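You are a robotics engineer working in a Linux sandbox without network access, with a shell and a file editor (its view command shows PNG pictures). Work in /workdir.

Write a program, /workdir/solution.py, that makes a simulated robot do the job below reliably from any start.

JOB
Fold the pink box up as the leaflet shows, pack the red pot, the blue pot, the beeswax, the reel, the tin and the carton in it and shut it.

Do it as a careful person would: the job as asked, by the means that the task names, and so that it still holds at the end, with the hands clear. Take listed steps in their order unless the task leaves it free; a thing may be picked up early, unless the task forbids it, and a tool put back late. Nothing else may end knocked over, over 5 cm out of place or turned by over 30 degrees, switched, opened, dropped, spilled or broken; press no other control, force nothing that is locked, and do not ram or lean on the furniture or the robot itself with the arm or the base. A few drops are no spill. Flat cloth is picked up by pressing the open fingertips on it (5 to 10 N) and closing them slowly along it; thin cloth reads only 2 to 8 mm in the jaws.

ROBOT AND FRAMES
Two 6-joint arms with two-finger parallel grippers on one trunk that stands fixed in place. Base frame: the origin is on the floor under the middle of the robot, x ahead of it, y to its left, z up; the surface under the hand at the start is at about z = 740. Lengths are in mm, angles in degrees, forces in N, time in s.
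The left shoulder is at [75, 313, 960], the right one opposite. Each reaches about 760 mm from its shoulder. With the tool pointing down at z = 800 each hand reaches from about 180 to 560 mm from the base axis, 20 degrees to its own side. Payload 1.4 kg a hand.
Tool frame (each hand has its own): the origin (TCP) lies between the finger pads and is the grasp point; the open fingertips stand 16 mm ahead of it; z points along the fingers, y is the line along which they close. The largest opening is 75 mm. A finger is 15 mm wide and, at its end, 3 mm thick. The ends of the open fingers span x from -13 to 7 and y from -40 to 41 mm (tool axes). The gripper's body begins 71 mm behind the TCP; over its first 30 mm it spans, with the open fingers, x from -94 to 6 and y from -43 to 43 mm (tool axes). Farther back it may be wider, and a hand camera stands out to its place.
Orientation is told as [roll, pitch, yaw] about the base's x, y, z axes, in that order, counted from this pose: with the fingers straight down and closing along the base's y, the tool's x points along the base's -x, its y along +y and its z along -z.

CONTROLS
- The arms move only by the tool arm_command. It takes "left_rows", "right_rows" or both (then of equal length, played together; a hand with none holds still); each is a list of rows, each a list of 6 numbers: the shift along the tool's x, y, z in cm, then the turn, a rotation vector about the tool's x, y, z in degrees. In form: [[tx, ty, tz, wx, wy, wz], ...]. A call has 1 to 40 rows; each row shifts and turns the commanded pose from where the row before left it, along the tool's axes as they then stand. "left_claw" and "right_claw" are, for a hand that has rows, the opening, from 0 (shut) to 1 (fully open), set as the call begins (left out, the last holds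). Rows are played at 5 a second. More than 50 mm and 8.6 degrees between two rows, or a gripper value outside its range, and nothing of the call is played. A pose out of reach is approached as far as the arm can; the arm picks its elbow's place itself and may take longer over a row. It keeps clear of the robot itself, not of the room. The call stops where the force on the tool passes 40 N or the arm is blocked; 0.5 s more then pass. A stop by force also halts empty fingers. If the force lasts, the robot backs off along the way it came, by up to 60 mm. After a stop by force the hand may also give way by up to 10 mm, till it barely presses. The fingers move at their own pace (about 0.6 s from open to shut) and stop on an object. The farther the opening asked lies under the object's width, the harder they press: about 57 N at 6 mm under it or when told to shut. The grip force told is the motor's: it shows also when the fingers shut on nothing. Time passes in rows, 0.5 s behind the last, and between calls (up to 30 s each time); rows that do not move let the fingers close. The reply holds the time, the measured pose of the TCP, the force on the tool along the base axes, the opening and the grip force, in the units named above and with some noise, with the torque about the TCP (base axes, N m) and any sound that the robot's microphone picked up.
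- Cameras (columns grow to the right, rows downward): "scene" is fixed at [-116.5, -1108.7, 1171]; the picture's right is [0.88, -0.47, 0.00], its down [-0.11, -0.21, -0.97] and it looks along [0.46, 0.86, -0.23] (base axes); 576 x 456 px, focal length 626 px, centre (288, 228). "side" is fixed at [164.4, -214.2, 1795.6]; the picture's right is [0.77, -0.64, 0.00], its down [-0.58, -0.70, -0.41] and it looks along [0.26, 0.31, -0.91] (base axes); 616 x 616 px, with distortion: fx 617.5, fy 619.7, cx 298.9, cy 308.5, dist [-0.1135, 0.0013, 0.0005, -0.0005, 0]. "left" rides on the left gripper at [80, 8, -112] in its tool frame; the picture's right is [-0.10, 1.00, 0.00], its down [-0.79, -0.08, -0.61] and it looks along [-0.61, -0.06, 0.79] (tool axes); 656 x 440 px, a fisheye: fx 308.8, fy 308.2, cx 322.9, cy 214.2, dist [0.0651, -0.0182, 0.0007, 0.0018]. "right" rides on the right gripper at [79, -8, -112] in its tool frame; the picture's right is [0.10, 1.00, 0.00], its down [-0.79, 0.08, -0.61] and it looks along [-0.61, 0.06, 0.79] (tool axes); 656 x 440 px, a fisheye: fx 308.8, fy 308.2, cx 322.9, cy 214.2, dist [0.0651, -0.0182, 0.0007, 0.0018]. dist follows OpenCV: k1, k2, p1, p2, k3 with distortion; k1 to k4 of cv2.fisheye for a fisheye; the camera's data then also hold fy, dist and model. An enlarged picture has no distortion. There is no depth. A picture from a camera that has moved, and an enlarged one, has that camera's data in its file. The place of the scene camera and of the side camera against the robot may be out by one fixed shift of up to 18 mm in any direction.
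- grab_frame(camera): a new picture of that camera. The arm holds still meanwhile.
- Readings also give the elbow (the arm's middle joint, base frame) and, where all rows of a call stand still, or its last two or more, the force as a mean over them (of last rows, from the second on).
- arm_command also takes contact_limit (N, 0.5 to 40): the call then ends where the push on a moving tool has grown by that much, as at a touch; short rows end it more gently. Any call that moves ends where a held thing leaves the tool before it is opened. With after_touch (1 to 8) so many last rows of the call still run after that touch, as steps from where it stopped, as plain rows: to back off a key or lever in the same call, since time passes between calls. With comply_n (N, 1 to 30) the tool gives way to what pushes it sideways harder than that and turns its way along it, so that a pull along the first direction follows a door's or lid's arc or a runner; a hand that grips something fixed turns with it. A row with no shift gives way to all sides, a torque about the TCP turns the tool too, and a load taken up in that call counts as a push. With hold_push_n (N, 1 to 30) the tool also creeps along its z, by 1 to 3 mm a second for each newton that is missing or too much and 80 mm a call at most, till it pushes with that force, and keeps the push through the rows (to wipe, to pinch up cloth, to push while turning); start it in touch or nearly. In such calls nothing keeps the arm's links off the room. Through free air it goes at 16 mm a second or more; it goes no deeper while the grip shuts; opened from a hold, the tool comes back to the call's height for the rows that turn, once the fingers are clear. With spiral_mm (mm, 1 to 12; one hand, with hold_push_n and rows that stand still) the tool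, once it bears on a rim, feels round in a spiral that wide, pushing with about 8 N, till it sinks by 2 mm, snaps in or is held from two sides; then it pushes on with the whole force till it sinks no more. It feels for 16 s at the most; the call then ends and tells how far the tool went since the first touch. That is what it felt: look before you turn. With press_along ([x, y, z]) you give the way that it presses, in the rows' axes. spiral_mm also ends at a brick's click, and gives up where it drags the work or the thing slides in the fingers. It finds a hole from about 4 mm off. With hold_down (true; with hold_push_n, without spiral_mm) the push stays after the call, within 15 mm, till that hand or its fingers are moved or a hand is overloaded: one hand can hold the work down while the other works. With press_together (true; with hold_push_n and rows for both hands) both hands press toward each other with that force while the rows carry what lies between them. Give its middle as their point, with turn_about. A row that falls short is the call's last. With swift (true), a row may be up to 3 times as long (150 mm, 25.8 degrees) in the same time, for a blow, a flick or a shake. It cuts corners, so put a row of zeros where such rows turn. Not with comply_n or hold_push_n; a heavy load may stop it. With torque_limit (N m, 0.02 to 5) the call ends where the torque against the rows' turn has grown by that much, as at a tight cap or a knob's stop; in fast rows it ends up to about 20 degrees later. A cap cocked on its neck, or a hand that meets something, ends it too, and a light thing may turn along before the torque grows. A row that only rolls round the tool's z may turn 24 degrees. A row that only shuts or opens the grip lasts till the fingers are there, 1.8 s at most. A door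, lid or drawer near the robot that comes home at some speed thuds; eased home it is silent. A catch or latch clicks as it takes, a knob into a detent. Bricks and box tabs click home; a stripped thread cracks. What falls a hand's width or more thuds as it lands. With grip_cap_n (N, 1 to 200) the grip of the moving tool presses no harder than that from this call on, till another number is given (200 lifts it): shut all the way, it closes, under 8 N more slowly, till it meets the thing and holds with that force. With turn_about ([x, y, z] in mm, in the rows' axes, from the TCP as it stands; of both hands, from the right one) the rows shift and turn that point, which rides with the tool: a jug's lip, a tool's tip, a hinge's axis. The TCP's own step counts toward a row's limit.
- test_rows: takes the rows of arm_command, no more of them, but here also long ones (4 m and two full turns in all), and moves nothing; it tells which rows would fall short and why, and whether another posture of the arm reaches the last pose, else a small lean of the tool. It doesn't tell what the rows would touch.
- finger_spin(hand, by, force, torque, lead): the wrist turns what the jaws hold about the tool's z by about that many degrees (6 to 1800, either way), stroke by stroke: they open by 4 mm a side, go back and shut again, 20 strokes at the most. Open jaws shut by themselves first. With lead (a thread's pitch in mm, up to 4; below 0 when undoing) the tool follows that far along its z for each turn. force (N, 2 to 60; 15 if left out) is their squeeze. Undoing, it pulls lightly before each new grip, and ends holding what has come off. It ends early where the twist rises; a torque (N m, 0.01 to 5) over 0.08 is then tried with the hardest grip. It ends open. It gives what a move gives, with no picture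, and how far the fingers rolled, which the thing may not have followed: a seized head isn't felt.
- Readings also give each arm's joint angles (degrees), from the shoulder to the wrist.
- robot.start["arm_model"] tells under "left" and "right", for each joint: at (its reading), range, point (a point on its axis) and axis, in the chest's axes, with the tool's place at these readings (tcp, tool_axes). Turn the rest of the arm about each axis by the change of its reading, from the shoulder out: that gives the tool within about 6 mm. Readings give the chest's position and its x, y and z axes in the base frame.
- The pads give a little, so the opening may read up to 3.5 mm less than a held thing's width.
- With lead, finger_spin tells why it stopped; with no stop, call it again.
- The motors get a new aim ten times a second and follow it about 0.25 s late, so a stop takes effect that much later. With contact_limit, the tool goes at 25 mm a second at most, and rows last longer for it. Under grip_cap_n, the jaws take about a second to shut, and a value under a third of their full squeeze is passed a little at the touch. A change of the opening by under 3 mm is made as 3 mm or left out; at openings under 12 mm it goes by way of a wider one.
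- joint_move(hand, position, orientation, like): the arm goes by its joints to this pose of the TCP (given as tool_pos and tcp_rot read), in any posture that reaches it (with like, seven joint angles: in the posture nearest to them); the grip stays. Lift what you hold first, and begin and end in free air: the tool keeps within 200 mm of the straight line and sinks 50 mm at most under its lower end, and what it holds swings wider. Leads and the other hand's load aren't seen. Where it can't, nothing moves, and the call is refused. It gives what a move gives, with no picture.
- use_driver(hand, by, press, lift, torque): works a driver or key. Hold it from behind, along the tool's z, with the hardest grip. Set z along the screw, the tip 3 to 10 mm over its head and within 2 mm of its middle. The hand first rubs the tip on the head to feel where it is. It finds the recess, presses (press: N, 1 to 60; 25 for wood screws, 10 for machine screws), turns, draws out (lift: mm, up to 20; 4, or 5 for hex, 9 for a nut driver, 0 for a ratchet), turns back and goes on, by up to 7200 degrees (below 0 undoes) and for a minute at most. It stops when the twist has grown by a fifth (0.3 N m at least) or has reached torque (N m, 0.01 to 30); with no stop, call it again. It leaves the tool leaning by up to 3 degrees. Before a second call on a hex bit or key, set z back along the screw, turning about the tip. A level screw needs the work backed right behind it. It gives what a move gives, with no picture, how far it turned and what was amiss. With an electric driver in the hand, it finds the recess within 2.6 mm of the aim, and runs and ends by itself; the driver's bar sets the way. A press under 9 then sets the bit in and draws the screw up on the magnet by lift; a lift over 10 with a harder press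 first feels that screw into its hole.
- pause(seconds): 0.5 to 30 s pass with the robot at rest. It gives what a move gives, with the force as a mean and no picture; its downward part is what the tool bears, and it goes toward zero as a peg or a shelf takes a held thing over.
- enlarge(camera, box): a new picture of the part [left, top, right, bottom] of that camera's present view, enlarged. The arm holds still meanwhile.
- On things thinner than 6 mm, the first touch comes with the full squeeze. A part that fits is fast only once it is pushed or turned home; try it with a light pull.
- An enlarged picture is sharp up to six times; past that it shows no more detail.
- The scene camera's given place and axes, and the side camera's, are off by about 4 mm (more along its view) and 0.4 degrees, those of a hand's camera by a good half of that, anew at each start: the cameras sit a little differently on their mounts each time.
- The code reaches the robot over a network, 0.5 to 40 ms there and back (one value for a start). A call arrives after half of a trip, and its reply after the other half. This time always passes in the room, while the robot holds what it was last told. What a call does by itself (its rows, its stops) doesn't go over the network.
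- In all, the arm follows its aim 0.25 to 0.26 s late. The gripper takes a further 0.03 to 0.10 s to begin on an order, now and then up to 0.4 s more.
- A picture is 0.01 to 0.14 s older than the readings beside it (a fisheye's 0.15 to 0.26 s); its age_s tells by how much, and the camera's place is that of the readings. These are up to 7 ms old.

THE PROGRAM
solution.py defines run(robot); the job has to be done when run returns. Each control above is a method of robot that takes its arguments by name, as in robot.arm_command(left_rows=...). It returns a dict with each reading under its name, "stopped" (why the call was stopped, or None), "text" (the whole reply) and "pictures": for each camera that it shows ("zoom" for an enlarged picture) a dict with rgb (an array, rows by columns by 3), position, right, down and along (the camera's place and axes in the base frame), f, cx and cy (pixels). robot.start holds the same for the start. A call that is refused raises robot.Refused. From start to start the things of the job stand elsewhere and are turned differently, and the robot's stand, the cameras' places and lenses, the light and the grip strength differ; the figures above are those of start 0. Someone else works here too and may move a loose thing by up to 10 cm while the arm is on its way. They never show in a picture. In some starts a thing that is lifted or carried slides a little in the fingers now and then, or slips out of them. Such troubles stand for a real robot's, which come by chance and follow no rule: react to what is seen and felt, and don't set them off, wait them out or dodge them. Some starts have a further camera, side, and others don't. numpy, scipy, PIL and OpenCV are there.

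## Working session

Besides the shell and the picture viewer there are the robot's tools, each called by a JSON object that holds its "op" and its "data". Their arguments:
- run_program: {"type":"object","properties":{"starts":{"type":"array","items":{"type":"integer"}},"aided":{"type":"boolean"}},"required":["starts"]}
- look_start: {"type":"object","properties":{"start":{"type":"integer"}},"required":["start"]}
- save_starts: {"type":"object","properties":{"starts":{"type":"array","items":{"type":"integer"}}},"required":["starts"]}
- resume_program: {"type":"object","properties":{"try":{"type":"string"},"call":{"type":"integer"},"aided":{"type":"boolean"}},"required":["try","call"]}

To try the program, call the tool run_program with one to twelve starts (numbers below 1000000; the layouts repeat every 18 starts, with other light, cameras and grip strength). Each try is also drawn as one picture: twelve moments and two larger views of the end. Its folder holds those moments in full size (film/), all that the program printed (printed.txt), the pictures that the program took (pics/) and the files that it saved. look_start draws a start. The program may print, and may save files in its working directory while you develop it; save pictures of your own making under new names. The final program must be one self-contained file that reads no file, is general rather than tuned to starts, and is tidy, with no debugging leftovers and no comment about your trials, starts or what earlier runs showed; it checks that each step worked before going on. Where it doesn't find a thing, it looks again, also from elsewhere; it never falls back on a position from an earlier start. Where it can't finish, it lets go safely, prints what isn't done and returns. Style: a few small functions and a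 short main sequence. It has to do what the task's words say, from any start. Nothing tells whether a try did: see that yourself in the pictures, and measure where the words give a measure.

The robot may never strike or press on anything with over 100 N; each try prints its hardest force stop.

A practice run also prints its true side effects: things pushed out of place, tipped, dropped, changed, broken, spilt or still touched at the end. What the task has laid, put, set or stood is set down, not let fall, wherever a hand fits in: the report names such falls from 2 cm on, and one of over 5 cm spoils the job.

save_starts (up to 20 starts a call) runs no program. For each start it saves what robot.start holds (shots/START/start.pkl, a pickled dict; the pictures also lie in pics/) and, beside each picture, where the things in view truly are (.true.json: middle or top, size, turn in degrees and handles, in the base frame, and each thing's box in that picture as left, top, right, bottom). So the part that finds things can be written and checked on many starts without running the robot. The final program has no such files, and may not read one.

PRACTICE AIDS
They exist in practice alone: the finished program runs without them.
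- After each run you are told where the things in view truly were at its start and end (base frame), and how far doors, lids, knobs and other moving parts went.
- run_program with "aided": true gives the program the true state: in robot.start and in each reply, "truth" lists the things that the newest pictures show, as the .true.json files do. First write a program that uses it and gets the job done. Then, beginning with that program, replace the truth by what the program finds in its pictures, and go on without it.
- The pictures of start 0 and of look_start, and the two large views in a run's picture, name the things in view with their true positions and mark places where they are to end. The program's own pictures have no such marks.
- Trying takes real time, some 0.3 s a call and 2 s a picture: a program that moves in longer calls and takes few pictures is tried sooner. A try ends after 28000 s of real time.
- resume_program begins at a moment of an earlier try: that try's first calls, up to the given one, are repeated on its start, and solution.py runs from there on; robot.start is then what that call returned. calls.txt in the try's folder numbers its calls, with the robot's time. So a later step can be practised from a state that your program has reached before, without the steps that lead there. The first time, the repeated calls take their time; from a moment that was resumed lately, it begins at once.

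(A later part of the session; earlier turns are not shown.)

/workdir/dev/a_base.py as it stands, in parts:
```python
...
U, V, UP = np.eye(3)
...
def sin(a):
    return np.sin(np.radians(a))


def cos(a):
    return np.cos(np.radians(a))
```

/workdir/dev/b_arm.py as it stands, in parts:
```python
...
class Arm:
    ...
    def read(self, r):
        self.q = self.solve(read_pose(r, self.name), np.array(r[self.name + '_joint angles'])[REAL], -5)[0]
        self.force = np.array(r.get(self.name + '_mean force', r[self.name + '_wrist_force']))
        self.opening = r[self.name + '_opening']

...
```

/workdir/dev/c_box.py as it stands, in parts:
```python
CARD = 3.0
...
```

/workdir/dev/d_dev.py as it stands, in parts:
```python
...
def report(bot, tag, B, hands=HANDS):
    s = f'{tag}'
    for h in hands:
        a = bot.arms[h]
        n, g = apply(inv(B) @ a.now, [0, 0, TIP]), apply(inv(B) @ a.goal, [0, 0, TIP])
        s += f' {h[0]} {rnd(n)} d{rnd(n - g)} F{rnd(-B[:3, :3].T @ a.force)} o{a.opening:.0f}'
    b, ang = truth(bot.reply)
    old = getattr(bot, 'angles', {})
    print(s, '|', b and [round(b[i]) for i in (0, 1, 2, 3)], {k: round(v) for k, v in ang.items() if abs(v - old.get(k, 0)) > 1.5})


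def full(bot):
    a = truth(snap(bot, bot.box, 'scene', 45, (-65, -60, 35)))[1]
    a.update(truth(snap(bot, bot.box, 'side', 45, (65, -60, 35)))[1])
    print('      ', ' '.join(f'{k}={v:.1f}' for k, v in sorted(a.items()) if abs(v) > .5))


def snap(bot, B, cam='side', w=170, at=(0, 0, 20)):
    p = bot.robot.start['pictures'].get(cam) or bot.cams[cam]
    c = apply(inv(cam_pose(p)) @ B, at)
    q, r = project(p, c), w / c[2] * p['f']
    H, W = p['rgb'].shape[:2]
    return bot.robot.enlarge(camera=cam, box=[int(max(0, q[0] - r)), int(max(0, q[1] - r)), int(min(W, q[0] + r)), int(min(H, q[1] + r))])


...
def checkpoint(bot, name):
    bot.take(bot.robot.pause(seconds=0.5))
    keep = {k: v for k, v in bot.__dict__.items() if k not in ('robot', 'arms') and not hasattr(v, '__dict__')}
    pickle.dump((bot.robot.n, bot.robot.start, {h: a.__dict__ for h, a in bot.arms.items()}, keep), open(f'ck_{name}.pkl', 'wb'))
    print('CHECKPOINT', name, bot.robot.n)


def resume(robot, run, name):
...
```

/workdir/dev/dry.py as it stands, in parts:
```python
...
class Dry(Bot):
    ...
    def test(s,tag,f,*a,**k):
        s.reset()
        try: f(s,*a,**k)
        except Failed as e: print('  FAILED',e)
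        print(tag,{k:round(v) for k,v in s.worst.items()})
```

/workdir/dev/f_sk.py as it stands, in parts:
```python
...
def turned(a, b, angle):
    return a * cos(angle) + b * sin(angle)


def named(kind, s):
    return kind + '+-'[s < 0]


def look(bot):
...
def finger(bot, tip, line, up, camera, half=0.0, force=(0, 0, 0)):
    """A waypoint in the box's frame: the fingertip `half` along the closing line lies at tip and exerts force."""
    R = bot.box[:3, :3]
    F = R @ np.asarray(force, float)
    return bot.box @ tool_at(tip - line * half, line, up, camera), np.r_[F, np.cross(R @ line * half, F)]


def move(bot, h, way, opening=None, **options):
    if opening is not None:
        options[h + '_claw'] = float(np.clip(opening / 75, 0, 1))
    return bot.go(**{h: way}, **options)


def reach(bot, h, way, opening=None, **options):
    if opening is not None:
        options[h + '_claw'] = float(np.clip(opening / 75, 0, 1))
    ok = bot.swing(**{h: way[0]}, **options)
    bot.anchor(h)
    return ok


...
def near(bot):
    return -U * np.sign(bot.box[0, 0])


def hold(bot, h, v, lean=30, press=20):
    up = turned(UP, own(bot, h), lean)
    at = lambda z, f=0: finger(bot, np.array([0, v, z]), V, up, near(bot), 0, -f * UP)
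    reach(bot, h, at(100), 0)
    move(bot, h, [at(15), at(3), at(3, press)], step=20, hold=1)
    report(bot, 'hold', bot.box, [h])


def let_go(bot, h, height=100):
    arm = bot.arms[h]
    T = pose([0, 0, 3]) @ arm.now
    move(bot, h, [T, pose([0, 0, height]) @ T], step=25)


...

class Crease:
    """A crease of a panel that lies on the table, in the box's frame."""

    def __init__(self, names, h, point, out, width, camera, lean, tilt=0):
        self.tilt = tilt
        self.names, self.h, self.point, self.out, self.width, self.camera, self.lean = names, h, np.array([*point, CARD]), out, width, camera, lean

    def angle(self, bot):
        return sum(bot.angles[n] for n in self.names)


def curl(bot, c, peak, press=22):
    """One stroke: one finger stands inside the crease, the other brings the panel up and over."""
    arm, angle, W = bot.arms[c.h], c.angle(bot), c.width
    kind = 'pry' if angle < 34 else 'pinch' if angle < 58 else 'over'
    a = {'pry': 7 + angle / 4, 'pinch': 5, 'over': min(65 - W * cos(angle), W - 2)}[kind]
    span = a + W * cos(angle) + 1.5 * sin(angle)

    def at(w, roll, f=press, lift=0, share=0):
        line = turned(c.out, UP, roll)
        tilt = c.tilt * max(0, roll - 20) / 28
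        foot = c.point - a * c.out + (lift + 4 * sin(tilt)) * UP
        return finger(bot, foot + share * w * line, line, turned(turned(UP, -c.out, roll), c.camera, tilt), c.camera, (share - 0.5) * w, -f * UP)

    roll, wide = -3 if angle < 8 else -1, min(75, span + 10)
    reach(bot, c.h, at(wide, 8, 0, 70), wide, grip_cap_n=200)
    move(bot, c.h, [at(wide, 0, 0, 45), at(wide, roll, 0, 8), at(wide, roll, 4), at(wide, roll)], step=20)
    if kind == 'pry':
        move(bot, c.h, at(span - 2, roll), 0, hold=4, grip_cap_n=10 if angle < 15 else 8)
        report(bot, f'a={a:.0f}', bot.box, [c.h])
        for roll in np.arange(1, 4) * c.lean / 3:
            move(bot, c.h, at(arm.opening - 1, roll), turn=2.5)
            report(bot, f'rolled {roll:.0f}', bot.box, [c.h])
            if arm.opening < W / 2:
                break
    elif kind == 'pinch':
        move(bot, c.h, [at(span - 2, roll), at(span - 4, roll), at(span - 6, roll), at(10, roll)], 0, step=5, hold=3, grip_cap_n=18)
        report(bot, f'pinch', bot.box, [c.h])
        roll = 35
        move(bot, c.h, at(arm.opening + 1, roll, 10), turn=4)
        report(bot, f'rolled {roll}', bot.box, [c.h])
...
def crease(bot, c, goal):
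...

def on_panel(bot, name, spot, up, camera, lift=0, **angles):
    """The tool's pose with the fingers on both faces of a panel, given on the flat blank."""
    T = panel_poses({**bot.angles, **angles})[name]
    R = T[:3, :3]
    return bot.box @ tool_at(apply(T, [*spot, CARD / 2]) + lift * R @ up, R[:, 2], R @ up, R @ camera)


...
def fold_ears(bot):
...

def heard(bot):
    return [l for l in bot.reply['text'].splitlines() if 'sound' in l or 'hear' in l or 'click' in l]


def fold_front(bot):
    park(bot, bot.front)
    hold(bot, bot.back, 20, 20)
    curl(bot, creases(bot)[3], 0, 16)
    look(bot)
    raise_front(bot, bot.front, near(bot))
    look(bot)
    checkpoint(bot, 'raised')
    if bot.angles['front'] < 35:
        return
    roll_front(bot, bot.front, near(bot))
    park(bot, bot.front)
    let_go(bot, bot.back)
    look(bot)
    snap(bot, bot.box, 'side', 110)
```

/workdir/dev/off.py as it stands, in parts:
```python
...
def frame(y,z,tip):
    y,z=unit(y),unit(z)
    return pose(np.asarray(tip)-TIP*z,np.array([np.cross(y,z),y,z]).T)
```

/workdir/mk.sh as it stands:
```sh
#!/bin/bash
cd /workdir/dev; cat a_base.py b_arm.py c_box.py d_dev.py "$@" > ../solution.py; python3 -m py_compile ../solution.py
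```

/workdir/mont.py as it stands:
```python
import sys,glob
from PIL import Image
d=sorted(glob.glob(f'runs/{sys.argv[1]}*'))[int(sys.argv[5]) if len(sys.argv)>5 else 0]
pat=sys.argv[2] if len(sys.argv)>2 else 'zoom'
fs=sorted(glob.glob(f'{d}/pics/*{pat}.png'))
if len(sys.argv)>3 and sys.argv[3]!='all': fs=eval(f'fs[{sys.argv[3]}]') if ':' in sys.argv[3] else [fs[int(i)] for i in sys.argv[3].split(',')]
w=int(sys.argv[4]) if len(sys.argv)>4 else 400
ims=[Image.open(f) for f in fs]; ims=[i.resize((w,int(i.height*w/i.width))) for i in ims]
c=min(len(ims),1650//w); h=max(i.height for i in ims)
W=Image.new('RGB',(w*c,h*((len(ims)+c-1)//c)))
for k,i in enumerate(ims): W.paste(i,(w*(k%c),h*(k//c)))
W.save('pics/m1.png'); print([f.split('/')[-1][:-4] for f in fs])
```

```bash
cd /workdir; python3 - <<'E'
s=open('dev/d_dev.py').read()
s=s.replace("{k: round(v) for k, v in ang.items() if abs(v - old.get(k, 0)) > 1.5})","' '.join(f'{k}={v:.1f}' for k, v in sorted(ang.items()) if abs(v - old.get(k, 0)) > 1.5 or k in getattr(bot, 'watch', ())), *heard(bot))")
s=s.replace("def full(","""def heard(bot):
    return [l for l in bot.reply['text'].splitlines() if 'sound' in l or 'hear' in l or 'click' in l]


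def full(""")
open('dev/d_dev.py','w').write(s)
s=open('dev/f_sk.py').read()
a=s.index("def heard("); b=s.index("def fold_front")
s=s[:a]+s[b:]
open('dev/f_sk.py','w').write(s)
E
cat > dev/e7.py <<'E'
def run(robot):
    bot = resume(robot, '038', 'squeezed')
    look(bot)
    bot.watch = ('top', 'inner', 'front')
    h = bot.front
    at = lambda v, z, f=0: finger(bot, np.array([0, v, z]), V, UP, near(bot), 0, -f * UP)
    move(bot, h, at(-78.5, 2), hold=1)
    for cap in (40, 28, 20, 15, 11, 8, 15, 25, 35, 200):
        move(bot, h, at(-78.5, 2), 0, hold=5, grip_cap_n=cap)
        report(bot, f'cap {cap} {bot.reply["right_grip_force"]}', bot.box, [h])
    h = bot.back
    let_go(bot, h, 70)
    at = lambda v, z, f=0: finger(bot, np.array([-42, v, z]), V, turned(UP, V, 52), near(bot), 0, -f * UP)
    move(bot, h, [at(-20, 80), at(-89, 65), at(-89, 45), at(-89, 45, 6)], step=12, hold=1)
    report(bot, 'on', bot.box, [h])
    for f in (12, 18, 24, 30):
        move(bot, h, at(-89, 47, f), hold=2)
        report(bot, f'press {f}', bot.box, [h])
    snap(bot, bot.box, 'scene', 70, (-30, -70, 40))
    for cap in (25, 15, 10):
        move(bot, 'right', bot.arms['right'].goal, 0, hold=5, grip_cap_n=cap)
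        report(bot, f'cap {cap} {bot.reply["right_grip_force"]}', bot.box, [h])
    move(bot, h, [at(-89, 50), at(-85, 70), at(0, 100)])
    report(bot, 'off', bot.box, [h])
    h = bot.front
    move(bot, h, bot.arms[h].goal, 50, hold=3, grip_cap_n=200)
    report(bot, 'open', bot.box, [h])
    let_go(bot, h)
    look(bot)
    checkpoint(bot, 'front')
E
./mk.sh f_sk.py e7.py
```

```text
(no output)
```

{"op": "resume_program", "data": {"try": "038_start7", "call": 303, "aided": true}}

```text
start 7: the program ran to its end; ended at 503 s after 33 calls; force stops 0; side effects: none; picture: runs/040_start7/film.png
truly, at the start (base frame, mm): pink box middle [412.0, -73.0, 741.0], turned 14.0 degrees; red pot middle [551.0, 137.0, 751.0], turned 111.0 degrees; pink box inside top [412.0, -72.0, 743.0], turned 14.0 degrees; blue pot middle [646.0, 150.0, 751.0], turned 173.0 degrees; beeswax middle [608.0, -199.0, 749.0], turned 101.0 degrees; reel middle [554.0, 213.0, 750.0], turned -159.0 degrees; tin middle [645.0, -263.0, 749.0], turned -57.0 degrees; carton middle [617.0, -20.0, 750.0], turned -153.0 degrees; teal peg bar middle [436.0, -628.0, 753.0], turned -87.0 degrees; pink box left lid wing middle [275.0, 109.0, 741.0], turned to 0.0 degrees (shut 90.0, open 0.0); pink box lid middle [363.0, 127.0, 741.0], turned to 0.0 degrees (shut 90.0, open 0.0); pink peg bar middle [486.0, -632.0, 753.0], turned 88.0 degrees; pink box lid flap middle [341.0, 220.0, 741.0], turned to 0.0 degrees (shut 90.0, open 0.0); pink box right lid wing middle [451.0, 152.0, 741.0], turned to 0.0 degrees (shut 90.0, open 0.0); pink box left back ear middle [290.0, 5.0, 741.0], turned to 0.0 degrees (shut 90.0, open 0.0); pink peg bar middle [536.0, -628.0, 753.0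], turned -89.0 degrees
truly, at the end (base frame, mm): pink box middle [371.0, -70.0, 742.0], turned -1.0 degrees; red pot middle [551.0, 137.0, 751.0], turned 111.0 degrees; pink box inside top [371.0, -68.0, 743.0], turned -1.0 degrees; blue pot middle [646.0, 150.0, 751.0], turned 173.0 degrees; beeswax middle [608.0, -199.0, 749.0], turned 101.0 degrees; reel middle [554.0, 213.0, 750.0], turned -159.0 degrees; tin middle [645.0, -263.0, 749.0], turned -57.0 degrees; carton middle [617.0, -20.0, 750.0], turned -153.0 degrees; pink box inner wall middle [369.0, -161.0, 795.0], turned to 71.3 degrees (shut 90.0, open 0.0); pink box wall top middle [369.0, -182.0, 782.0], turned to 33.6 degrees (shut 90.0, open 0.0); pink box left side middle [291.0, -69.0, 765.0], turned to 82.9 degrees (shut 90.0, open 0.0); pink box left back ear middle [319.0, 14.0, 769.0], turned to 79.2 degrees (shut 90.0, open 0.0); pink box front wall middle [369.0, -167.0, 760.0], turned to 51.0 degrees (shut 90.0, open 0.0); pink box left front ear middle [319.0, -152.0, 769.0], turned to 81.6 degrees (shut 90.0, open 0.0); pink box right front ear middle [420.0, -153.0, 769.0], turned to 81.9 degrees (shut 90.0, open 0.0); pink box back wall middle [372.0, 36.0, 742.0], turned to -0.0 degrees (shut 90.0, open 0.0)
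truly, parts that move: pink box left lid wing turns from 90 (shut) to 0 (open) degrees: 0 at the start, 0 to 0 on the way, 0 at the end; pink box lid turns from 90 (shut) to 0 (open) degrees: 0 at the start, 0 to 0 on the way, 0 at the end; pink box lid flap turns from 90 (shut) to 0 (open) degrees: 0 at the start, 0 to 0 on the way, 0 at the end; pink box right lid wing turns from 90 (shut) to 0 (open) degrees: 0 at the start, 0 to 0 on the way, 0 at the end; pink box left back ear turns from 90 (shut) to 0 (open) degrees: 0 at the start, 0 to 79.4 on the way, 79.2 at the end; pink box front wall turns from 90 (shut) to 0 (open) degrees: 90.6 at the start, 51 to 90.6 on the way, 51 at the end; pink box inner wall turns from 90 (shut) to 0 (open) degrees: 122 at the start, 71.3 to 122 on the way, 71.3 at the end; pink box wall top turns from 90 (shut) to 0 (open) degrees: 57.3 at the start, 33.6 to 59.5 on the way, 33.6 at the end
```

```bash
cd /workdir; cat runs/040_start7/log.txt | cut -c1-400; python3 mont.py 040
```

```text
   look t=454 (367.0, -56.0, 742.0, 0.0, 0) front=91 top=57 inner=122 fear+=90 side+=78 fear-=90 side-=78 bear+=79 bear-=79
cap 40 37.1 r (0,-81,1) d(0,-2,-1) F(-2,-1,-4) o8 | [367, -57, 742, 0] front=90.6 inner=121.5 top=57.8
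cap 28 30.0 r (0,-81,1) d(0,-2,-1) F(-2,-1,-5) o8 | [367, -57, 742, 0] front=90.6 inner=121.3 top=58.0
cap 20 18.3 r (0,-81,1) d(0,-2,-1) F(-2,-1,-4) o9 | [367, -57, 742, 0] front=90.6 inner=121.0 top=58.3
cap 15 18.8 r (0,-81,1) d(0,-2,-1) F(-2,-1,-5) o9 | [367, -57, 742, 0] front=90.6 inner=120.9 top=58.4
cap 11 12.4 r (-0,-81,1) d(-0,-2,-1) F(-2,-1,-5) o9 | [367, -57, 742, 0] front=90.6 inner=120.7 top=58.6
cap 8 12.9 r (-0,-81,1) d(-0,-2,-1) F(-2,-1,-5) o9 | [367, -57, 742, 0] front=90.5 inner=120.6 top=58.7
cap 15 12.0 r (-0,-81,1) d(-0,-2,-1) F(-2,-1,-5) o9 | [367, -57, 742, 0] front=90.5 inner=120.6 top=58.8
cap 25 23.1 r (-0,-80,1) d(-0,-2,-1) F(-2,-1,-5) o9 | [367, -57, 742, 0] front=90.5 inner=120.5 top=58.8
cap 35 35.1 r (-0,-81,1) d(-0,-2,-1) F(-2,-1,-5) o9 | [367, -57, 742, 0] front=90.6 inner=120.5 top=58.9
cap 200 60.1 r (-0,-81,1) d(-0,-2,-1) F(-1,-0,-5) o8 | [367, -57, 741, 0] front=90.5 inner=120.6 top=58.9
on l (-44,-85,59) d(-2,4,14) F(6,-12,-17) o0 | [374, -69, 741, -2] front=90.5 inner=120.1 side+=87.9 side-=87.9 top=59.4
press 12 l (-56,-65,2) d(-13,24,-45) F(-2,1,-4) o0 | [373, -68, 741, -2] front=90.5 inner=120.0 side+=87.9 side-=87.9 top=59.4
press 18 l (-56,-65,3) d(-14,24,-44) F(-1,-1,-5) o0 | [373, -68, 741, -2] front=90.5 inner=120.0 side+=87.9 side-=87.9 top=59.4
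press 24 l (-56,-64,3) d(-14,25,-44) F(-1,-0,-5) o0 | [373, -68, 741, -2] front=90.5 inner=120.0 side+=87.9 side-=87.9 top=59.4
press 30 l (-56,-64,3) d(-14,25,-44) F(-1,-0,-5) o0 | [373, -68, 741, -1] front=90.5 inner=120.0 side+=87.9 side-=87.9 top=59.4
cap 25 25.7 l (-56,-64,3) d(-14,25,-44) F(-1,-0,-5) o0 | [373, -68, 741, -1] front=90.5 inner=120.0 side+=87.9 side-=87.9 top=59.5
cap 15 18.6 l (-56,-64,3) d(-14,25,-44) F(-1,-0,-5) o0 | [373, -68, 741, -1] front=90.5 inner=119.9 side+=87.9 side-=87.9 top=59.5
cap 10 13.3 l (-56,-64,3) d(-14,25,-44) F(-1,-0,-5) o0 | [373, -68, 741, -2] front=90.5 inner=119.9 side+=87.9 side-=87.9 top=59.5
off l (-42,-1,99) d(-0,-1,-1) F(-2,3,2) o0 | [373, -68, 741, -1] front=90.5 inner=119.9 side+=87.9 side-=87.9 top=59.5
open r (0,-95,2) d(0,-16,0) F(-2,2,-5) o50 | [371, -60, 741, -1] front=89.9 inner=117.0 side+=87.8 side-=87.8 top=53.7
   look t=502 (371.0, -70.0, 742.0, -1.0, 0) front=51 top=34 inner=71 fear+=82 side+=78 fear-=82 side-=83 bear+=79 bear-=79
CHECKPOINT front 336
['376_zoom']
```

```bash
cd /workdir; cat > dev/e7.py <<'E'
def run(robot):
    bot = resume(robot, '038', 'squeezed')
    look(bot)
    bot.watch = ('top', 'inner', 'front', 'side+', 'side-')
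    h = bot.front
    at = lambda v, z, f=0: finger(bot, np.array([0, v, z]), V, UP, near(bot), 0, -f * UP)
    move(bot, h, at(-78.5, 2, 25), 0, hold=5, grip_cap_n=14)
    report(bot, 'loose', bot.box, [h])
    h = bot.back
    let_go(bot, h, 70)
    for s in (-1, 1):
        at = lambda u, z, f=0: finger(bot, np.array([s * u, -15, z]), V, turned(UP, V, 30), near(bot), 0, -f * s * U)
        move(bot, h, [at(40, 85), at(100, 80), at(100, 36), at(83, 36)], step=20, hold=1)
        report(bot, 'on', bot.box, [h])
        for f in (4, 8, 12):
            move(bot, h, at(82, 36, f), hold=2)
            report(bot, f'press {f}', bot.box, [h])
        move(bot, h, [at(100, 36), at(100, 85)])
        report(bot, 'off', bot.box, [h])
    move(bot, h, at(0, 100))
    h = bot.front
    move(bot, h, bot.arms[h].goal, 0, hold=3, grip_cap_n=200)
    report(bot, 'hard', bot.box, [h])
    move(bot, h, bot.arms[h].goal, 50, hold=3, grip_cap_n=200)
    report(bot, 'open', bot.box, [h])
    let_go(bot, h)
    look(bot)
    checkpoint(bot, 'front')
E
./mk.sh f_sk.py e7.py
```

```text
(no output)
```

{"op": "resume_program", "data": {"try": "038_start7", "call": 303, "aided": true}}

```text
start 7: the program ran to its end; ended at 487 s after 25 calls; force stops 0; side effects: none; picture: runs/041_start7/film.png
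truly, at the start (base frame, mm): pink box middle [412.0, -73.0, 741.0], turned 14.0 degrees; red pot middle [551.0, 137.0, 751.0], turned 111.0 degrees; pink box inside top [412.0, -72.0, 743.0], turned 14.0 degrees; blue pot middle [646.0, 150.0, 751.0], turned 173.0 degrees; beeswax middle [608.0, -199.0, 749.0], turned 101.0 degrees; reel middle [554.0, 213.0, 750.0], turned -159.0 degrees; tin middle [645.0, -263.0, 749.0], turned -57.0 degrees; carton middle [617.0, -20.0, 750.0], turned -153.0 degrees; teal peg bar middle [436.0, -628.0, 753.0], turned -87.0 degrees; pink box left lid wing middle [275.0, 109.0, 741.0], turned to 0.0 degrees (shut 90.0, open 0.0); pink box lid middle [363.0, 127.0, 741.0], turned to 0.0 degrees (shut 90.0, open 0.0); pink peg bar middle [486.0, -632.0, 753.0], turned 88.0 degrees; pink box lid flap middle [341.0, 220.0, 741.0], turned to 0.0 degrees (shut 90.0, open 0.0); pink box right lid wing middle [451.0, 152.0, 741.0], turned to 0.0 degrees (shut 90.0, open 0.0); pink box left back ear middle [290.0, 5.0, 741.0], turned to 0.0 degrees (shut 90.0, open 0.0); pink peg bar middle [536.0, -628.0, 753.0], turned -89.0 degrees
truly, at the end (base frame, mm): pink box middle [366.0, -63.0, 742.0], turned -1.0 degrees; red pot middle [551.0, 137.0, 751.0], turned 111.0 degrees; pink box inside top [366.0, -61.0, 743.0], turned -1.0 degrees; blue pot middle [646.0, 150.0, 751.0], turned 173.0 degrees; beeswax middle [608.0, -199.0, 749.0], turned 101.0 degrees; reel middle [554.0, 213.0, 750.0], turned -159.0 degrees; tin middle [645.0, -263.0, 749.0], turned -57.0 degrees; carton middle [617.0, -20.0, 750.0], turned -153.0 degrees; pink box inner wall middle [365.0, -153.0, 795.0], turned to 71.3 degrees (shut 90.0, open 0.0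); pink box wall top middle [364.0, -175.0, 782.0], turned to 33.6 degrees (shut 90.0, open 0.0); pink box front wall middle [364.0, -159.0, 760.0], turned to 51.0 degrees (shut 90.0, open 0.0); pink box left front ear middle [314.0, -144.0, 769.0], turned to 81.6 degrees (shut 90.0, open 0.0); pink box right front ear middle [415.0, -145.0, 769.0], turned to 81.9 degrees (shut 90.0, open 0.0); pink box left side middle [286.0, -62.0, 765.0], turned to 82.9 degrees (shut 90.0, open 0.0); pink box right side middle [445.0, -63.0, 766.0], turned to 83.2 degrees (shut 90.0, open 0.0); pink box left back ear middle [313.0, 21.0, 769.0], turned to 79.2 degrees (shut 90.0, open 0.0)
truly, parts that move: pink box left lid wing turns from 90 (shut) to 0 (open) degrees: 0 at the start, 0 to 0 on the way, 0 at the end; pink box lid turns from 90 (shut) to 0 (open) degrees: 0 at the start, 0 to 0 on the way, 0 at the end; pink box lid flap turns from 90 (shut) to 0 (open) degrees: 0 at the start, 0 to 0 on the way, 0 at the end; pink box right lid wing turns from 90 (shut) to 0 (open) degrees: 0 at the start, 0 to 0 on the way, 0 at the end; pink box left back ear turns from 90 (shut) to 0 (open) degrees: 0 at the start, 0 to 79.4 on the way, 79.2 at the end; pink box front wall turns from 90 (shut) to 0 (open) degrees: 90.6 at the start, 51 to 90.6 on the way, 51 at the end; pink box inner wall turns from 90 (shut) to 0 (open) degrees: 122 at the start, 71.3 to 122 on the way, 71.3 at the end; pink box wall top turns from 90 (shut) to 0 (open) degrees: 57.3 at the start, 33.6 to 60 on the way, 33.6 at the end
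```

```bash
cd /workdir; cat runs/041_start7/log.txt | cut -c1-400
```

```text
   look t=454 (367.0, -56.0, 742.0, 0.0, 0) front=91 top=57 inner=122 fear+=90 side+=78 fear-=90 side-=78 bear+=79 bear-=79
loose r (-3,-83,-4) d(-3,-4,-6) F(-2,-2,-29) o9 | [367, -56, 742, 0] front=90.6 inner=120.8 top=58.5
on l (-99,-12,39) d(-16,3,3) F(2,-2,-4) o0 | [367, -57, 741, 0] front=90.5 inner=120.5 side+=87.8 side-=87.8 top=58.9
press 4 l (-96,-11,39) d(-14,4,3) F(8,-3,-3) o0 | [367, -57, 741, 0] front=90.5 inner=120.4 side+=87.9 side-=87.9 top=59.0
press 8 l (-94,-10,38) d(-12,5,2) F(12,-3,-3) o0 | [367, -57, 741, 0] front=90.5 inner=120.3 side+=87.9 side-=88.0 top=59.1
press 12 l (-89,-8,39) d(-7,7,3) F(13,-2,-4) o0 | [370, -57, 741, -1] front=90.5 inner=120.0 side+=87.9 side-=88.2 top=59.4
off l (-100,-15,85) d(0,-0,-0) F(0,-1,2) o0 | [370, -57, 741, -1] front=90.5 inner=120.0 side+=87.9 side-=88.3 top=59.4
on l (88,-13,30) d(5,2,-6) F(-6,3,2) o0 | [370, -57, 741, -1] front=90.5 inner=119.9 side+=87.9 side-=88.3 top=59.5
press 4 l (86,-14,30) d(4,1,-6) F(-9,1,1) o0 | [370, -57, 741, -1] front=90.5 inner=119.9 side+=88.0 side-=88.3 top=59.5
press 8 l (83,-15,30) d(1,-0,-6) F(-11,0,1) o0 | [370, -57, 742, -1] front=90.5 inner=119.8 side+=88.1 side-=88.3 top=59.6
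   stop: None [('left hand out of reach, approached as far as the arm can', 'row 3 (row 3: the arm would meet the other arm; short by 8.0 mm and 2.0 degrees)')]
press 12 l (79,-15,30) d(0,0,0) F(-11,-1,0) o0 | [368, -57, 742, 0] front=90.5 inner=119.6 side+=88.2 side-=88.3 top=59.9
   stop: None [('left hand out of reach, approached as far as the arm can', 'row 3 (row 3: the arm would meet the other arm; short by 25.0 mm and 0.0 degrees)')]
off l (42,-22,69) d(0,0,0) F(1,0,0) o0 | [367, -57, 742, 0] front=90.5 inner=119.4 side+=88.3 side-=88.3 top=60.0
hard r (-1,-80,1) d(-1,-2,-1) F(-1,-0,-4) o8 | [367, -57, 741, 0] front=90.5 inner=119.7 side+=88.3 side-=88.3 top=59.8
open r (-2,-88,2) d(-2,-9,-0) F(-1,0,-4) o50 | [366, -56, 741, 0] front=89.5 inner=114.1 side+=88.1 side-=88.1 top=52.0
   look t=486 (366.0, -63.0, 742.0, -1.0, 0) front=51 top=34 inner=71 fear+=82 side+=83 fear-=82 side-=83 bear+=79 bear-=79
CHECKPOINT front 328
```

```bash
cd /workdir; python3 - <<'E'
s=open('dev/f_sk.py').read()
s=s.replace("def hold(bot, h, v, lean=30, press=20):","def hold(bot, h, v, lean=30, press=20, u=0):").replace("finger(bot, np.array([0, v, z]), V, up, near(bot), 0, -f * UP)","finger(bot, np.array([u, v, z]), V, up, near(bot), 0, -f * UP)")
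s=s.replace("def on_panel(",'''def press_over(bot, h, s, forces):
    """Push a side wall over with the shut fingers and press its crease."""
    out, name = s * U, named('side', s)
    def at(x, z, f=(0, 0)):
        return finger(bot, np.array([s * (76.5 + x), -45, z]), U, turned(UP, -V, 10), -V, 0, f[0] * out + f[1] * UP)
    def on(t, f, r=40):
        return at(r * cos(t) + 3.2 * sin(t), 1.5 + r * sin(t) - 1.5 * cos(t), (-f * sin(t), f * cos(t)))
    x = 48 * cos(bot.angles[name]) + 16
    reach(bot, h, at(x, 80), 0)
    move(bot, h, [at(x, 36), at(12, 38)], step=15)
    report(bot, 'at', bot.box, [h])
    for t, f in ((100, 2), (115, 5), (130, 9), (140, 13)):
        move(bot, h, on(t, f), step=8)
        report(bot, f't={t}', bot.box, [h])
    for f in forces:
        move(bot, h, (on(150, 0)[0], at(0, 0, (-0.25 * f, -f))[1]), hold=1)
        report(bot, f'f={f}', bot.box, [h])
    move(bot, h, [on(140, 10), on(115, 3), on(95, 0), at(20, 45), at(20, 80)], step=15)


def on_panel(''')
open('dev/f_sk.py','w').write(s)
E
cat > dev/e7.py <<'E'
def run(robot):
    bot = resume(robot, '025', 'sides')
    look(bot)
    bot.watch = ('side+', 'side-')
    hold(bot, bot.back, 62, 30, u=-15)
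    for s, forces in ((1, (18, 24, 30, 35)), (-1, (18, 24, 28))):
        press_over(bot, bot.front, s, forces)
        look(bot)
    let_go(bot, bot.back)
    checkpoint(bot, 'sides')
E
./mk.sh f_sk.py e7.py; cat > /tmp/t3.py <<'E'
exec(open('/workdir/dev/dry.py').read())
for box in ((368,-54,0),(390,-30,8),(380,-10,-8)):
  b=Dry(7,box,**{'side+':82,'side-':82})
  hold(b,'left',62,30,u=-15)
  for s in (1,-1): b.test('over',press_over,'right',s,(35,))
E
python3 /tmp/t3.py
```

```text
over {'margin': 15, 'plate': 147, 'hands': 34, 'off': 90, 'rows': 68}
over {'margin': 35, 'plate': 56, 'hands': 35, 'off': 55, 'rows': 69}
over {'margin': 14, 'plate': 172, 'hands': 34, 'off': 91, 'rows': 69}
over {'margin': 25, 'plate': 75, 'hands': 35, 'off': 64, 'rows': 70}
over {'margin': 15, 'plate': 150, 'hands': 34, 'off': 90, 'rows': 68}
over {'margin': 33, 'plate': 59, 'hands': 36, 'off': 78, 'rows': 69}
```

{"op": "resume_program", "data": {"try": "025_start7", "call": 196, "aided": true}}

```text
start 7: the program ran to its end; ended at 333 s after 38 calls; force stops 0; side effects: none; picture: runs/042_start7/film.png
truly, at the start (base frame, mm): pink box middle [412.0, -73.0, 741.0], turned 14.0 degrees; red pot middle [551.0, 137.0, 751.0], turned 111.0 degrees; pink box inside top [412.0, -72.0, 743.0], turned 14.0 degrees; blue pot middle [646.0, 150.0, 751.0], turned 173.0 degrees; beeswax middle [608.0, -199.0, 749.0], turned 101.0 degrees; reel middle [554.0, 213.0, 750.0], turned -159.0 degrees; tin middle [645.0, -263.0, 749.0], turned -57.0 degrees; carton middle [617.0, -20.0, 750.0], turned -153.0 degrees; teal peg bar middle [436.0, -628.0, 753.0], turned -87.0 degrees; pink box left lid wing middle [275.0, 109.0, 741.0], turned to 0.0 degrees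 (shut 90.0, open 0.0); pink box lid middle [363.0, 127.0, 741.0], turned to 0.0 degrees (shut 90.0, open 0.0); pink peg bar middle [486.0, -632.0, 753.0], turned 88.0 degrees; pink box lid flap middle [341.0, 220.0, 741.0], turned to 0.0 degrees (shut 90.0, open 0.0); pink box right lid wing middle [451.0, 152.0, 741.0], turned to 0.0 degrees (shut 90.0, open 0.0); pink box left back ear middle [290.0, 5.0, 741.0], turned to 0.0 degrees (shut 90.0, open 0.0); pink peg bar middle [536.0, -628.0, 753.0], turned -89.0 degrees
truly, at the end (base frame, mm): pink box middle [367.0, -54.0, 742.0], turned 0.0 degrees; red pot middle [551.0, 137.0, 751.0], turned 111.0 degrees; pink box inside top [367.0, -52.0, 743.0], turned 0.0 degrees; blue pot middle [646.0, 150.0, 751.0], turned 173.0 degrees; beeswax middle [608.0, -199.0, 749.0], turned 101.0 degrees; reel middle [554.0, 213.0, 750.0], turned -159.0 degrees; tin middle [645.0, -263.0, 749.0], turned -57.0 degrees; carton middle [617.0, -20.0, 750.0], turned -153.0 degrees; pink box left side middle [283.0, -53.0, 765.0], turned to 72.6 degrees (shut 90.0, open 0.0); pink box left front ear middle [283.0, -161.0, 764.0], turned to 0.4 degrees (shut 90.0, open 0.0); pink box left back ear middle [284.0, 52.0, 764.0], turned to 0.2 degrees (shut 90.0, open 0.0); pink box back wall middle [368.0, 52.0, 742.0], turned to 0.2 degrees (shut 90.0, open 0.0); pink box right back ear middle [453.0, 50.0, 765.0], turned to -18.2 degrees (shut 90.0, open 0.0); pink box front wall middle [367.0, -160.0, 742.0], turned to -0.0 degrees (shut 90.0, open 0.0); pink box right side middle [444.0, -54.0, 766.0], turned to 89.4 degrees (shut 90.0, open 0.0); pink box wall top middle [367.0, -187.0, 742.0], turned to 0.9 degrees (shut 90.0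, open 0.0)
truly, parts that move: pink box left lid wing turns from 90 (shut) to 0 (open) degrees: 0 at the start, 0 to 0 on the way, 0 at the end; pink box lid turns from 90 (shut) to 0 (open) degrees: 0 at the start, -0.3 to 0 on the way, -0.3 at the end; pink box lid flap turns from 90 (shut) to 0 (open) degrees: 0 at the start, 0 to 0 on the way, 0 at the end; pink box right lid wing turns from 90 (shut) to 0 (open) degrees: 0 at the start, 0 to 0 on the way, 0 at the end; pink box left back ear turns from 90 (shut) to 0 (open) degrees: 0 at the start, 0 to 1 on the way, 0.2 at the end; pink box left side turns from 90 (shut) to 0 (open) degrees: 82.6 at the start, 72.6 to 127.2 on the way, 72.6 at the end; pink box left front ear turns from 90 (shut) to 0 (open) degrees: 0.8 at the start, 0.4 to 0.8 on the way, 0.4 at the end; pink box front wall turns from 90 (shut) to 0 (open) degrees: 0.1 at the start, -0 to 0.1 on the way, -0 at the end
```

```bash
cd /workdir; cat runs/042_start7/log.txt | cut -c1-300
```

```text
   look t=279 (368.0, -54.0, 742.0, 0.0, 0) top=1 fear+=1 side+=82 fear-=1 side-=83 bear+=1 bear-=1
hold l (-20,66,-3) d(-5,4,-6) F(-1,-1,-22) o0 | [368, -54, 741, 0] side+=82.2 side-=82.5
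at r (90,-44,43) d(2,1,5) F(-5,-2,0) o0 | [368, -54, 741, 0] side+=82.2 side-=82.5
t=100 r (69,-44,43) d(-3,1,2) F(-5,-1,0) o0 | [368, -54, 741, 0] side+=103.7 side-=82.5
t=115 r (47,-47,35) d(-16,-2,-3) F(-6,-3,0) o0 | [368, -54, 741, 0] side+=133.4 side-=82.5
t=130 r (42,-47,31) d(-11,-2,-2) F(-6,-0,-4) o0 | [368, -54, 741, 0] bear+=-7.4 fear+=-7.4 side+=138.6 side-=82.5
t=140 r (38,-47,27) d(-10,-2,-1) F(-8,-1,-8) o0 | [368, -54, 741, 0] bear+=-20.2 fear+=-20.3 side+=144.2 side-=82.5
f=18 r (36,-48,22) d(-8,-3,-1) F(-5,-1,-16) o0 | [368, -54, 741, 0] bear+=-35.5 fear+=-40.6 side+=149.9 side-=82.5
f=24 r (35,-48,22) d(-8,-3,-1) F(-5,-2,-16) o0 | [368, -54, 741, 0] bear+=-35.6 fear+=-41.7 side+=150.0 side-=82.5
f=30 r (34,-48,21) d(-9,-3,-2) F(-5,-2,-17) o0 | [368, -54, 741, 0] bear+=-35.8 fear+=-42.5 side+=150.1 side-=82.5
f=35 r (35,-47,22) d(-8,-2,-1) F(-4,-0,-17) o0 | [368, -54, 741, 0] bear+=-35.8 fear+=-43.0 side+=150.2 side-=82.5
   look t=309 (368.0, -54.0, 741.0, 0.0, 0) top=1 fear+=-22 side+=90 fear-=1 side-=82 bear+=-18 bear-=1
at r (-88,-43,39) d(0,2,1) F(3,1,-0) o0 | [368, -54, 741, 0] side+=89.5 side-=82.5
t=100 r (-69,-43,42) d(4,2,1) F(3,2,-1) o0 | [368, -54, 741, 0] side+=89.5 side-=104.1
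t=115 r (-49,-41,42) d(13,4,3) F(4,0,-2) o0 | [368, -54, 741, 0] side+=89.5 side-=127.2
t=130 r (-11,-33,39) d(43,12,6) F(1,-1,-1) o0 | [368, -54, 741, 0] side+=89.5 side-=82.6
t=140 r (-0,-35,30) d(48,10,1) F(3,1,-1) o0 | [368, -54, 741, 0] side+=89.5 side-=82.6
f=18 r (-28,-50,3) d(16,-4,-20) F(0,-1,-2) o0 | [368, -54, 741, 0] side-=82.6
f=24 r (-28,-50,2) d(16,-5,-20) F(3,-1,-7) o0 | [368, -54, 741, 0] side-=82.6
f=28 r (-28,-51,2) d(16,-6,-21) F(2,-1,-12) o0 | [368, -54, 741, 0] side-=82.6
   look t=328 (368.0, -54.0, 741.0, 0.0, 0) top=1 fear+=-22 side+=90 side-=73 bear+=-18
CHECKPOINT sides 234
```

```bash
cd /workdir; cp dev/f_sk.py dev/f_sk_old.py; python3 - <<'E'
s=open('dev/f_sk.py').read()
a=s.index("class Crease:"); b=s.index("def on_panel(")
s=s[:a]+'''class Crease:
    """A crease of a panel that lies on the table, in the box's frame."""

    def __init__(self, names, h, point, out, width, camera, roll=40, tilt=0):
        self.names, self.h, self.out, self.width, self.camera, self.roll, self.tilt = names, h, out, width, camera, roll, tilt
        self.point = np.array([*point, 0.0])

    def angle(self, bot):
        return sum(bot.angles[n] for n in self.names)


def pry(bot, c, press=20):
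    """One finger stands inside the crease, the other presses the panel's edge and lifts it."""
    arm, angle = bot.arms[c.h], c.angle(bot)
    inside = 7 + angle / 4
    span = inside + c.width * cos(angle)

    def at(w, roll, f=press, lift=0):
        line, tilt = turned(c.out, UP, roll), c.tilt * max(0, roll - 20) / 28
        foot = c.point - inside * c.out + (CARD + lift + 4 * sin(tilt)) * UP
        return finger(bot, foot, line, turned(turned(UP, -c.out, roll), c.camera, tilt), c.camera, -w / 2, -f * UP)

    wide = min(75, span + 10)
    reach(bot, c.h, at(wide, 8, 0, 70), wide, grip_cap_n=200)
    move(bot, c.h, [at(wide, 0, 0, 45), at(wide, -3, 0, 8), at(wide, -3, 4), at(wide, -3)], step=20)
    move(bot, c.h, at(span - 2, -3), 0, hold=4, grip_cap_n=10)
    report(bot, 'pry', bot.box, [c.h])
    for roll in np.arange(1, 4) * c.roll / 3:
        move(bot, c.h, at(arm.opening - 1, roll), turn=2.5)
        report(bot, f'rolled {roll:.0f}', bot.box, [c.h])
        if arm.opening < c.width / 2:
            break
    move(bot, c.h, at(arm.opening, roll / 3, 10), turn=5)
    move(bot, c.h, at(0.5 * (arm.opening + wide), roll / 3, 8), wide, grip_cap_n=200)
    move(bot, c.h, [at(wide, roll / 6, 3), at(wide, 0, 0, 10), at(wide, 2, 0, 45), at(wide, 8, 0, 70)])


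def sweep(bot, c, peak, press):
    """Bring a panel that stands off the table up and over with one finger, and press its crease."""
    angle, r = c.angle(bot), c.width - 11

    def at(x, z, f=(0, 0)):
        return finger(bot, c.point + x * c.out + z * UP, c.out, turned(UP, c.camera, 10), c.camera, 37.5, f[0] * c.out + f[1] * UP)

    def on(t, f):
        if t < 90:
            return at(c.width * cos(t) + 1.5 * sin(t), max(3, c.width * sin(t) - 10), (-f, 0))
        return at(r * cos(t) + 1.5 * sin(t), 1.5 + r * sin(t) - 1.5 * cos(t), (-f * sin(t), f * cos(t)))

    x = c.width * cos(angle) + 13
    reach(bot, c.h, at(x, 75), 75, grip_cap_n=200)
    move(bot, c.h, [at(x, max(3, c.width * sin(angle) - 12)), on(angle, 0)], step=15)
    report(bot, 'at', bot.box, [c.h])
    for a, b in ((angle, 50), (50, 90), (90, 130), (130, peak)):
        if b > angle:
            a = max(a, angle)
            move(bot, c.h, [on(t, min(1 + t / 45, (t - angle) / 8)) for t in np.linspace(a, b, int((b - a) / 9) + 2)[1:]])
            report(bot, f't={b}', bot.box, [c.h])
    move(bot, c.h, (on(peak, 0)[0], at(0, 0, (-0.15 * press, -press))[1]), hold=1)
    report(bot, f'f={press}', bot.box, [c.h])
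    move(bot, c.h, [on(peak - 10, 3), on(125, 1), on(105, 0), at(6, c.width), at(12, 80)], step=15)


def crease(bot, c, goal, peak, press):
    for _ in range(6):
        look(bot)
        angle = c.angle(bot)
        if angle > goal:
            return
        if angle < 12:
            pry(bot, c)
        else:
            sweep(bot, c, peak, press)
            peak, press = peak + 4, press + 4


def creases(bot):
    f, b = bot.front, bot.back
    sides = [Crease([named('side', s)], f, (76.5 * s, -45), s * U, 48, -V, 42, 22 * (s < 0)) for s in (1, -1)]
    wings = [Crease([named('wing', s)], b, (72.2 * s, 222), s * U, 40, V, 44, 12 * (s < 0)) for s in (1, -1)]
    flap = Crease(['flap'], b, (0, 283), V, 39.6, near(bot), 46)
    inner = Crease(['top', 'inner'], f, (0, -129.5), -V, 53.2, near(bot), 28)
    return sides, wings, flap, inner


def fold_sides(bot):
    hold(bot, bot.back, 62, u=-15)
    for c in creases(bot)[0]:
        crease(bot, c, 88, 152, 19)
    let_go(bot, bot.back)


'''+s[b:]
s=s.replace("curl(bot, creases(bot)[3], 0, 16)","pry(bot, creases(bot)[3], 16)")
open('dev/f_sk.py','w').write(s)
E
cat > dev/e7.py <<'E'
def run(robot):
    bot = resume(robot, '020', 'home')
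    bot.front, bot.back = 'right', 'left'
    look(bot)
    fold_sides(bot)
    checkpoint(bot, 'sides')
    if min(bot.angles['side+'], bot.angles['side-']) > 85:
        fold_ears(bot)
        checkpoint(bot, 'ears')
E
./mk.sh f_sk.py e7.py; cat > /tmp/t3.py <<'E'
exec(open('/workdir/dev/dry.py').read())
for box in ((368,-54,0),(390,-30,8),(380,-10,-8)):
  b=Dry(7,box)
  hold(b,'left',62,30,u=-15)
  for c in creases(b)[0]:
    b.test('pry',pry,c)
    b.angles[c.names[0]]=18
    b.test('sweep',sweep,c,152,19)
E
python3 /tmp/t3.py; tail -3 runs/020_start7/log.txt
```

```text
pry {'margin': 15, 'plate': 90, 'hands': 19, 'off': 86, 'rows': 71}
sweep {'margin': 32, 'plate': 88, 'hands': 33, 'off': 86, 'rows': 55}
pry {'margin': 32, 'plate': 8, 'hands': 19, 'off': 65, 'rows': 64}
sweep {'margin': 42, 'plate': 39, 'hands': 34, 'off': 34, 'rows': 57}
pry {'margin': 13, 'plate': 109, 'hands': 19, 'off': 87, 'rows': 73}
sweep {'margin': 21, 'plate': 121, 'hands': 33, 'off': 87, 'rows': 54}
pry {'margin': 20, 'plate': 33, 'hands': 19, 'off': 74, 'rows': 64}
sweep {'margin': 39, 'plate': 71, 'hands': 34, 'off': 40, 'rows': 57}
pry {'margin': 15, 'plate': 108, 'hands': 19, 'off': 86, 'rows': 72}
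sweep {'margin': 29, 'plate': 95, 'hands': 33, 'off': 86, 'rows': 55}
pry {'margin': 33, 'plate': 17, 'hands': 19, 'off': 66, 'rows': 64}
sweep {'margin': 39, 'plate': 44, 'hands': 34, 'off': 45, 'rows': 57}
off        t=32 | l tip [ 23.8 232.   81.7] d [-0.3 -2.2  1.2] F [0.7 0.4 1. ] L [ 0.3  0.3 -0.6] o0 | r tip [  51.9 -115.6   82.3] d [ 1.1 -2.8  0.4] F [-0.1 -0.1  1.9] L [ 0.1  0.6 -0.7] o0 | (390.0, -56.0, 742.0, 5.0, 0) {}
CHECKPOINT home 22
hold       t=40 | l tip [-6.8 60.5 -4.9] d [-6.7  5.4 -7.9] F [  0.   -0.6 -23.9] L [  0.2   0.3 -18.6] o0 | (390.0, -56.0, 741.0, 5.0, 0) {}
```

{"op": "resume_program", "data": {"try": "020_start7", "call": 22, "aided": true}}

```text
start 7: the program ran to its end; ended at 241 s after 153 calls; force stops 1, the hardest at 40 N; side effects: none; picture: runs/043_start7/film.png
truly, at the start (base frame, mm): pink box middle [412.0, -73.0, 741.0], turned 14.0 degrees; red pot middle [551.0, 137.0, 751.0], turned 111.0 degrees; pink box inside top [412.0, -72.0, 743.0], turned 14.0 degrees; blue pot middle [646.0, 150.0, 751.0], turned 173.0 degrees; beeswax middle [608.0, -199.0, 749.0], turned 101.0 degrees; reel middle [554.0, 213.0, 750.0], turned -159.0 degrees; tin middle [645.0, -263.0, 749.0], turned -57.0 degrees; carton middle [617.0, -20.0, 750.0], turned -153.0 degrees; teal peg bar middle [436.0, -628.0, 753.0], turned -87.0 degrees; pink box left lid wing middle [275.0, 109.0, 741.0], turned to 0.0 degrees (shut 90.0, open 0.0); pink box lid middle [363.0, 127.0, 741.0], turned to 0.0 degrees (shut 90.0, open 0.0); pink peg bar middle [486.0, -632.0, 753.0], turned 88.0 degrees; pink box lid flap middle [341.0, 220.0, 741.0], turned to 0.0 degrees (shut 90.0, open 0.0); pink box right lid wing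 middle [451.0, 152.0, 741.0], turned to 0.0 degrees (shut 90.0, open 0.0); pink box left back ear middle [290.0, 5.0, 741.0], turned to 0.0 degrees (shut 90.0, open 0.0); pink peg bar middle [536.0, -628.0, 753.0], turned -89.0 degrees
truly, at the end (base frame, mm): pink box middle [429.0, -31.0, 741.0], turned 27.0 degrees; red pot middle [551.0, 137.0, 751.0], turned 111.0 degrees; pink box inside top [428.0, -30.0, 743.0], turned 27.0 degrees; blue pot middle [646.0, 150.0, 751.0], turned 173.0 degrees; beeswax middle [608.0, -199.0, 749.0], turned 101.0 degrees; reel middle [554.0, 213.0, 750.0], turned -159.0 degrees; tin middle [645.0, -263.0, 749.0], turned -57.0 degrees; carton middle [617.0, -20.0, 750.0], turned -153.0 degrees; pink box left side middle [341.0, -75.0, 752.0], turned to 26.6 degrees (shut 90.0, open 0.0); pink box left front ear middle [390.0, -171.0, 752.0], turned to 0.0 degrees (shut 90.0, open 0.0); pink box back wall middle [381.0, 63.0, 741.0], turned to 0.0 degrees (shut 90.0, open 0.0); pink box left back ear middle [294.0, 19.0, 753.0], turned to 0.9 degrees (shut 90.0, open 0.0); pink box right back ear middle [457.0, 100.0, 765.0], turned to -13.8 degrees (shut 90.0, open 0.0); pink box right side middle [498.0, 4.0, 766.0], turned to 87.8 degrees (shut 90.0, open 0.0); pink box front wall middle [477.0, -126.0, 742.0], turned to 0.2 degrees (shut 90.0, open 0.0); pink box lid middle [336.0, 153.0, 741.0], turned to -0.0 degrees (shut 90.0, open 0.0)
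truly, parts that move: pink box left lid wing turns from 90 (shut) to 0 (open) degrees: 0 at the start, 0 to 0.2 on the way, 0.2 at the end; pink box lid turns from 90 (shut) to 0 (open) degrees: 0 at the start, -0.3 to 0 on the way, -0 at the end; pink box lid flap turns from 90 (shut) to 0 (open) degrees: 0 at the start, 0 to 0.1 on the way, 0.1 at the end; pink box right lid wing turns from 90 (shut) to 0 (open) degrees: 0 at the start, 0 to 0.3 on the way, 0.3 at the end; pink box left back ear turns from 90 (shut) to 0 (open) degrees: 0 at the start, 0 to 0.9 on the way, 0.9 at the end; pink box front wall turns from 90 (shut) to 0 (open) degrees: 0 at the start, 0 to 0.5 on the way, 0.2 at the end; pink box wall top turns from 90 (shut) to 0 (open) degrees: 0.2 at the start, 0.1 to 0.2 on the way, 0.1 at the end; pink box inner wall turns from 90 (shut) to 0 (open) degrees: 0 at the start, 0 to 0 on the way, 0 at the end
```

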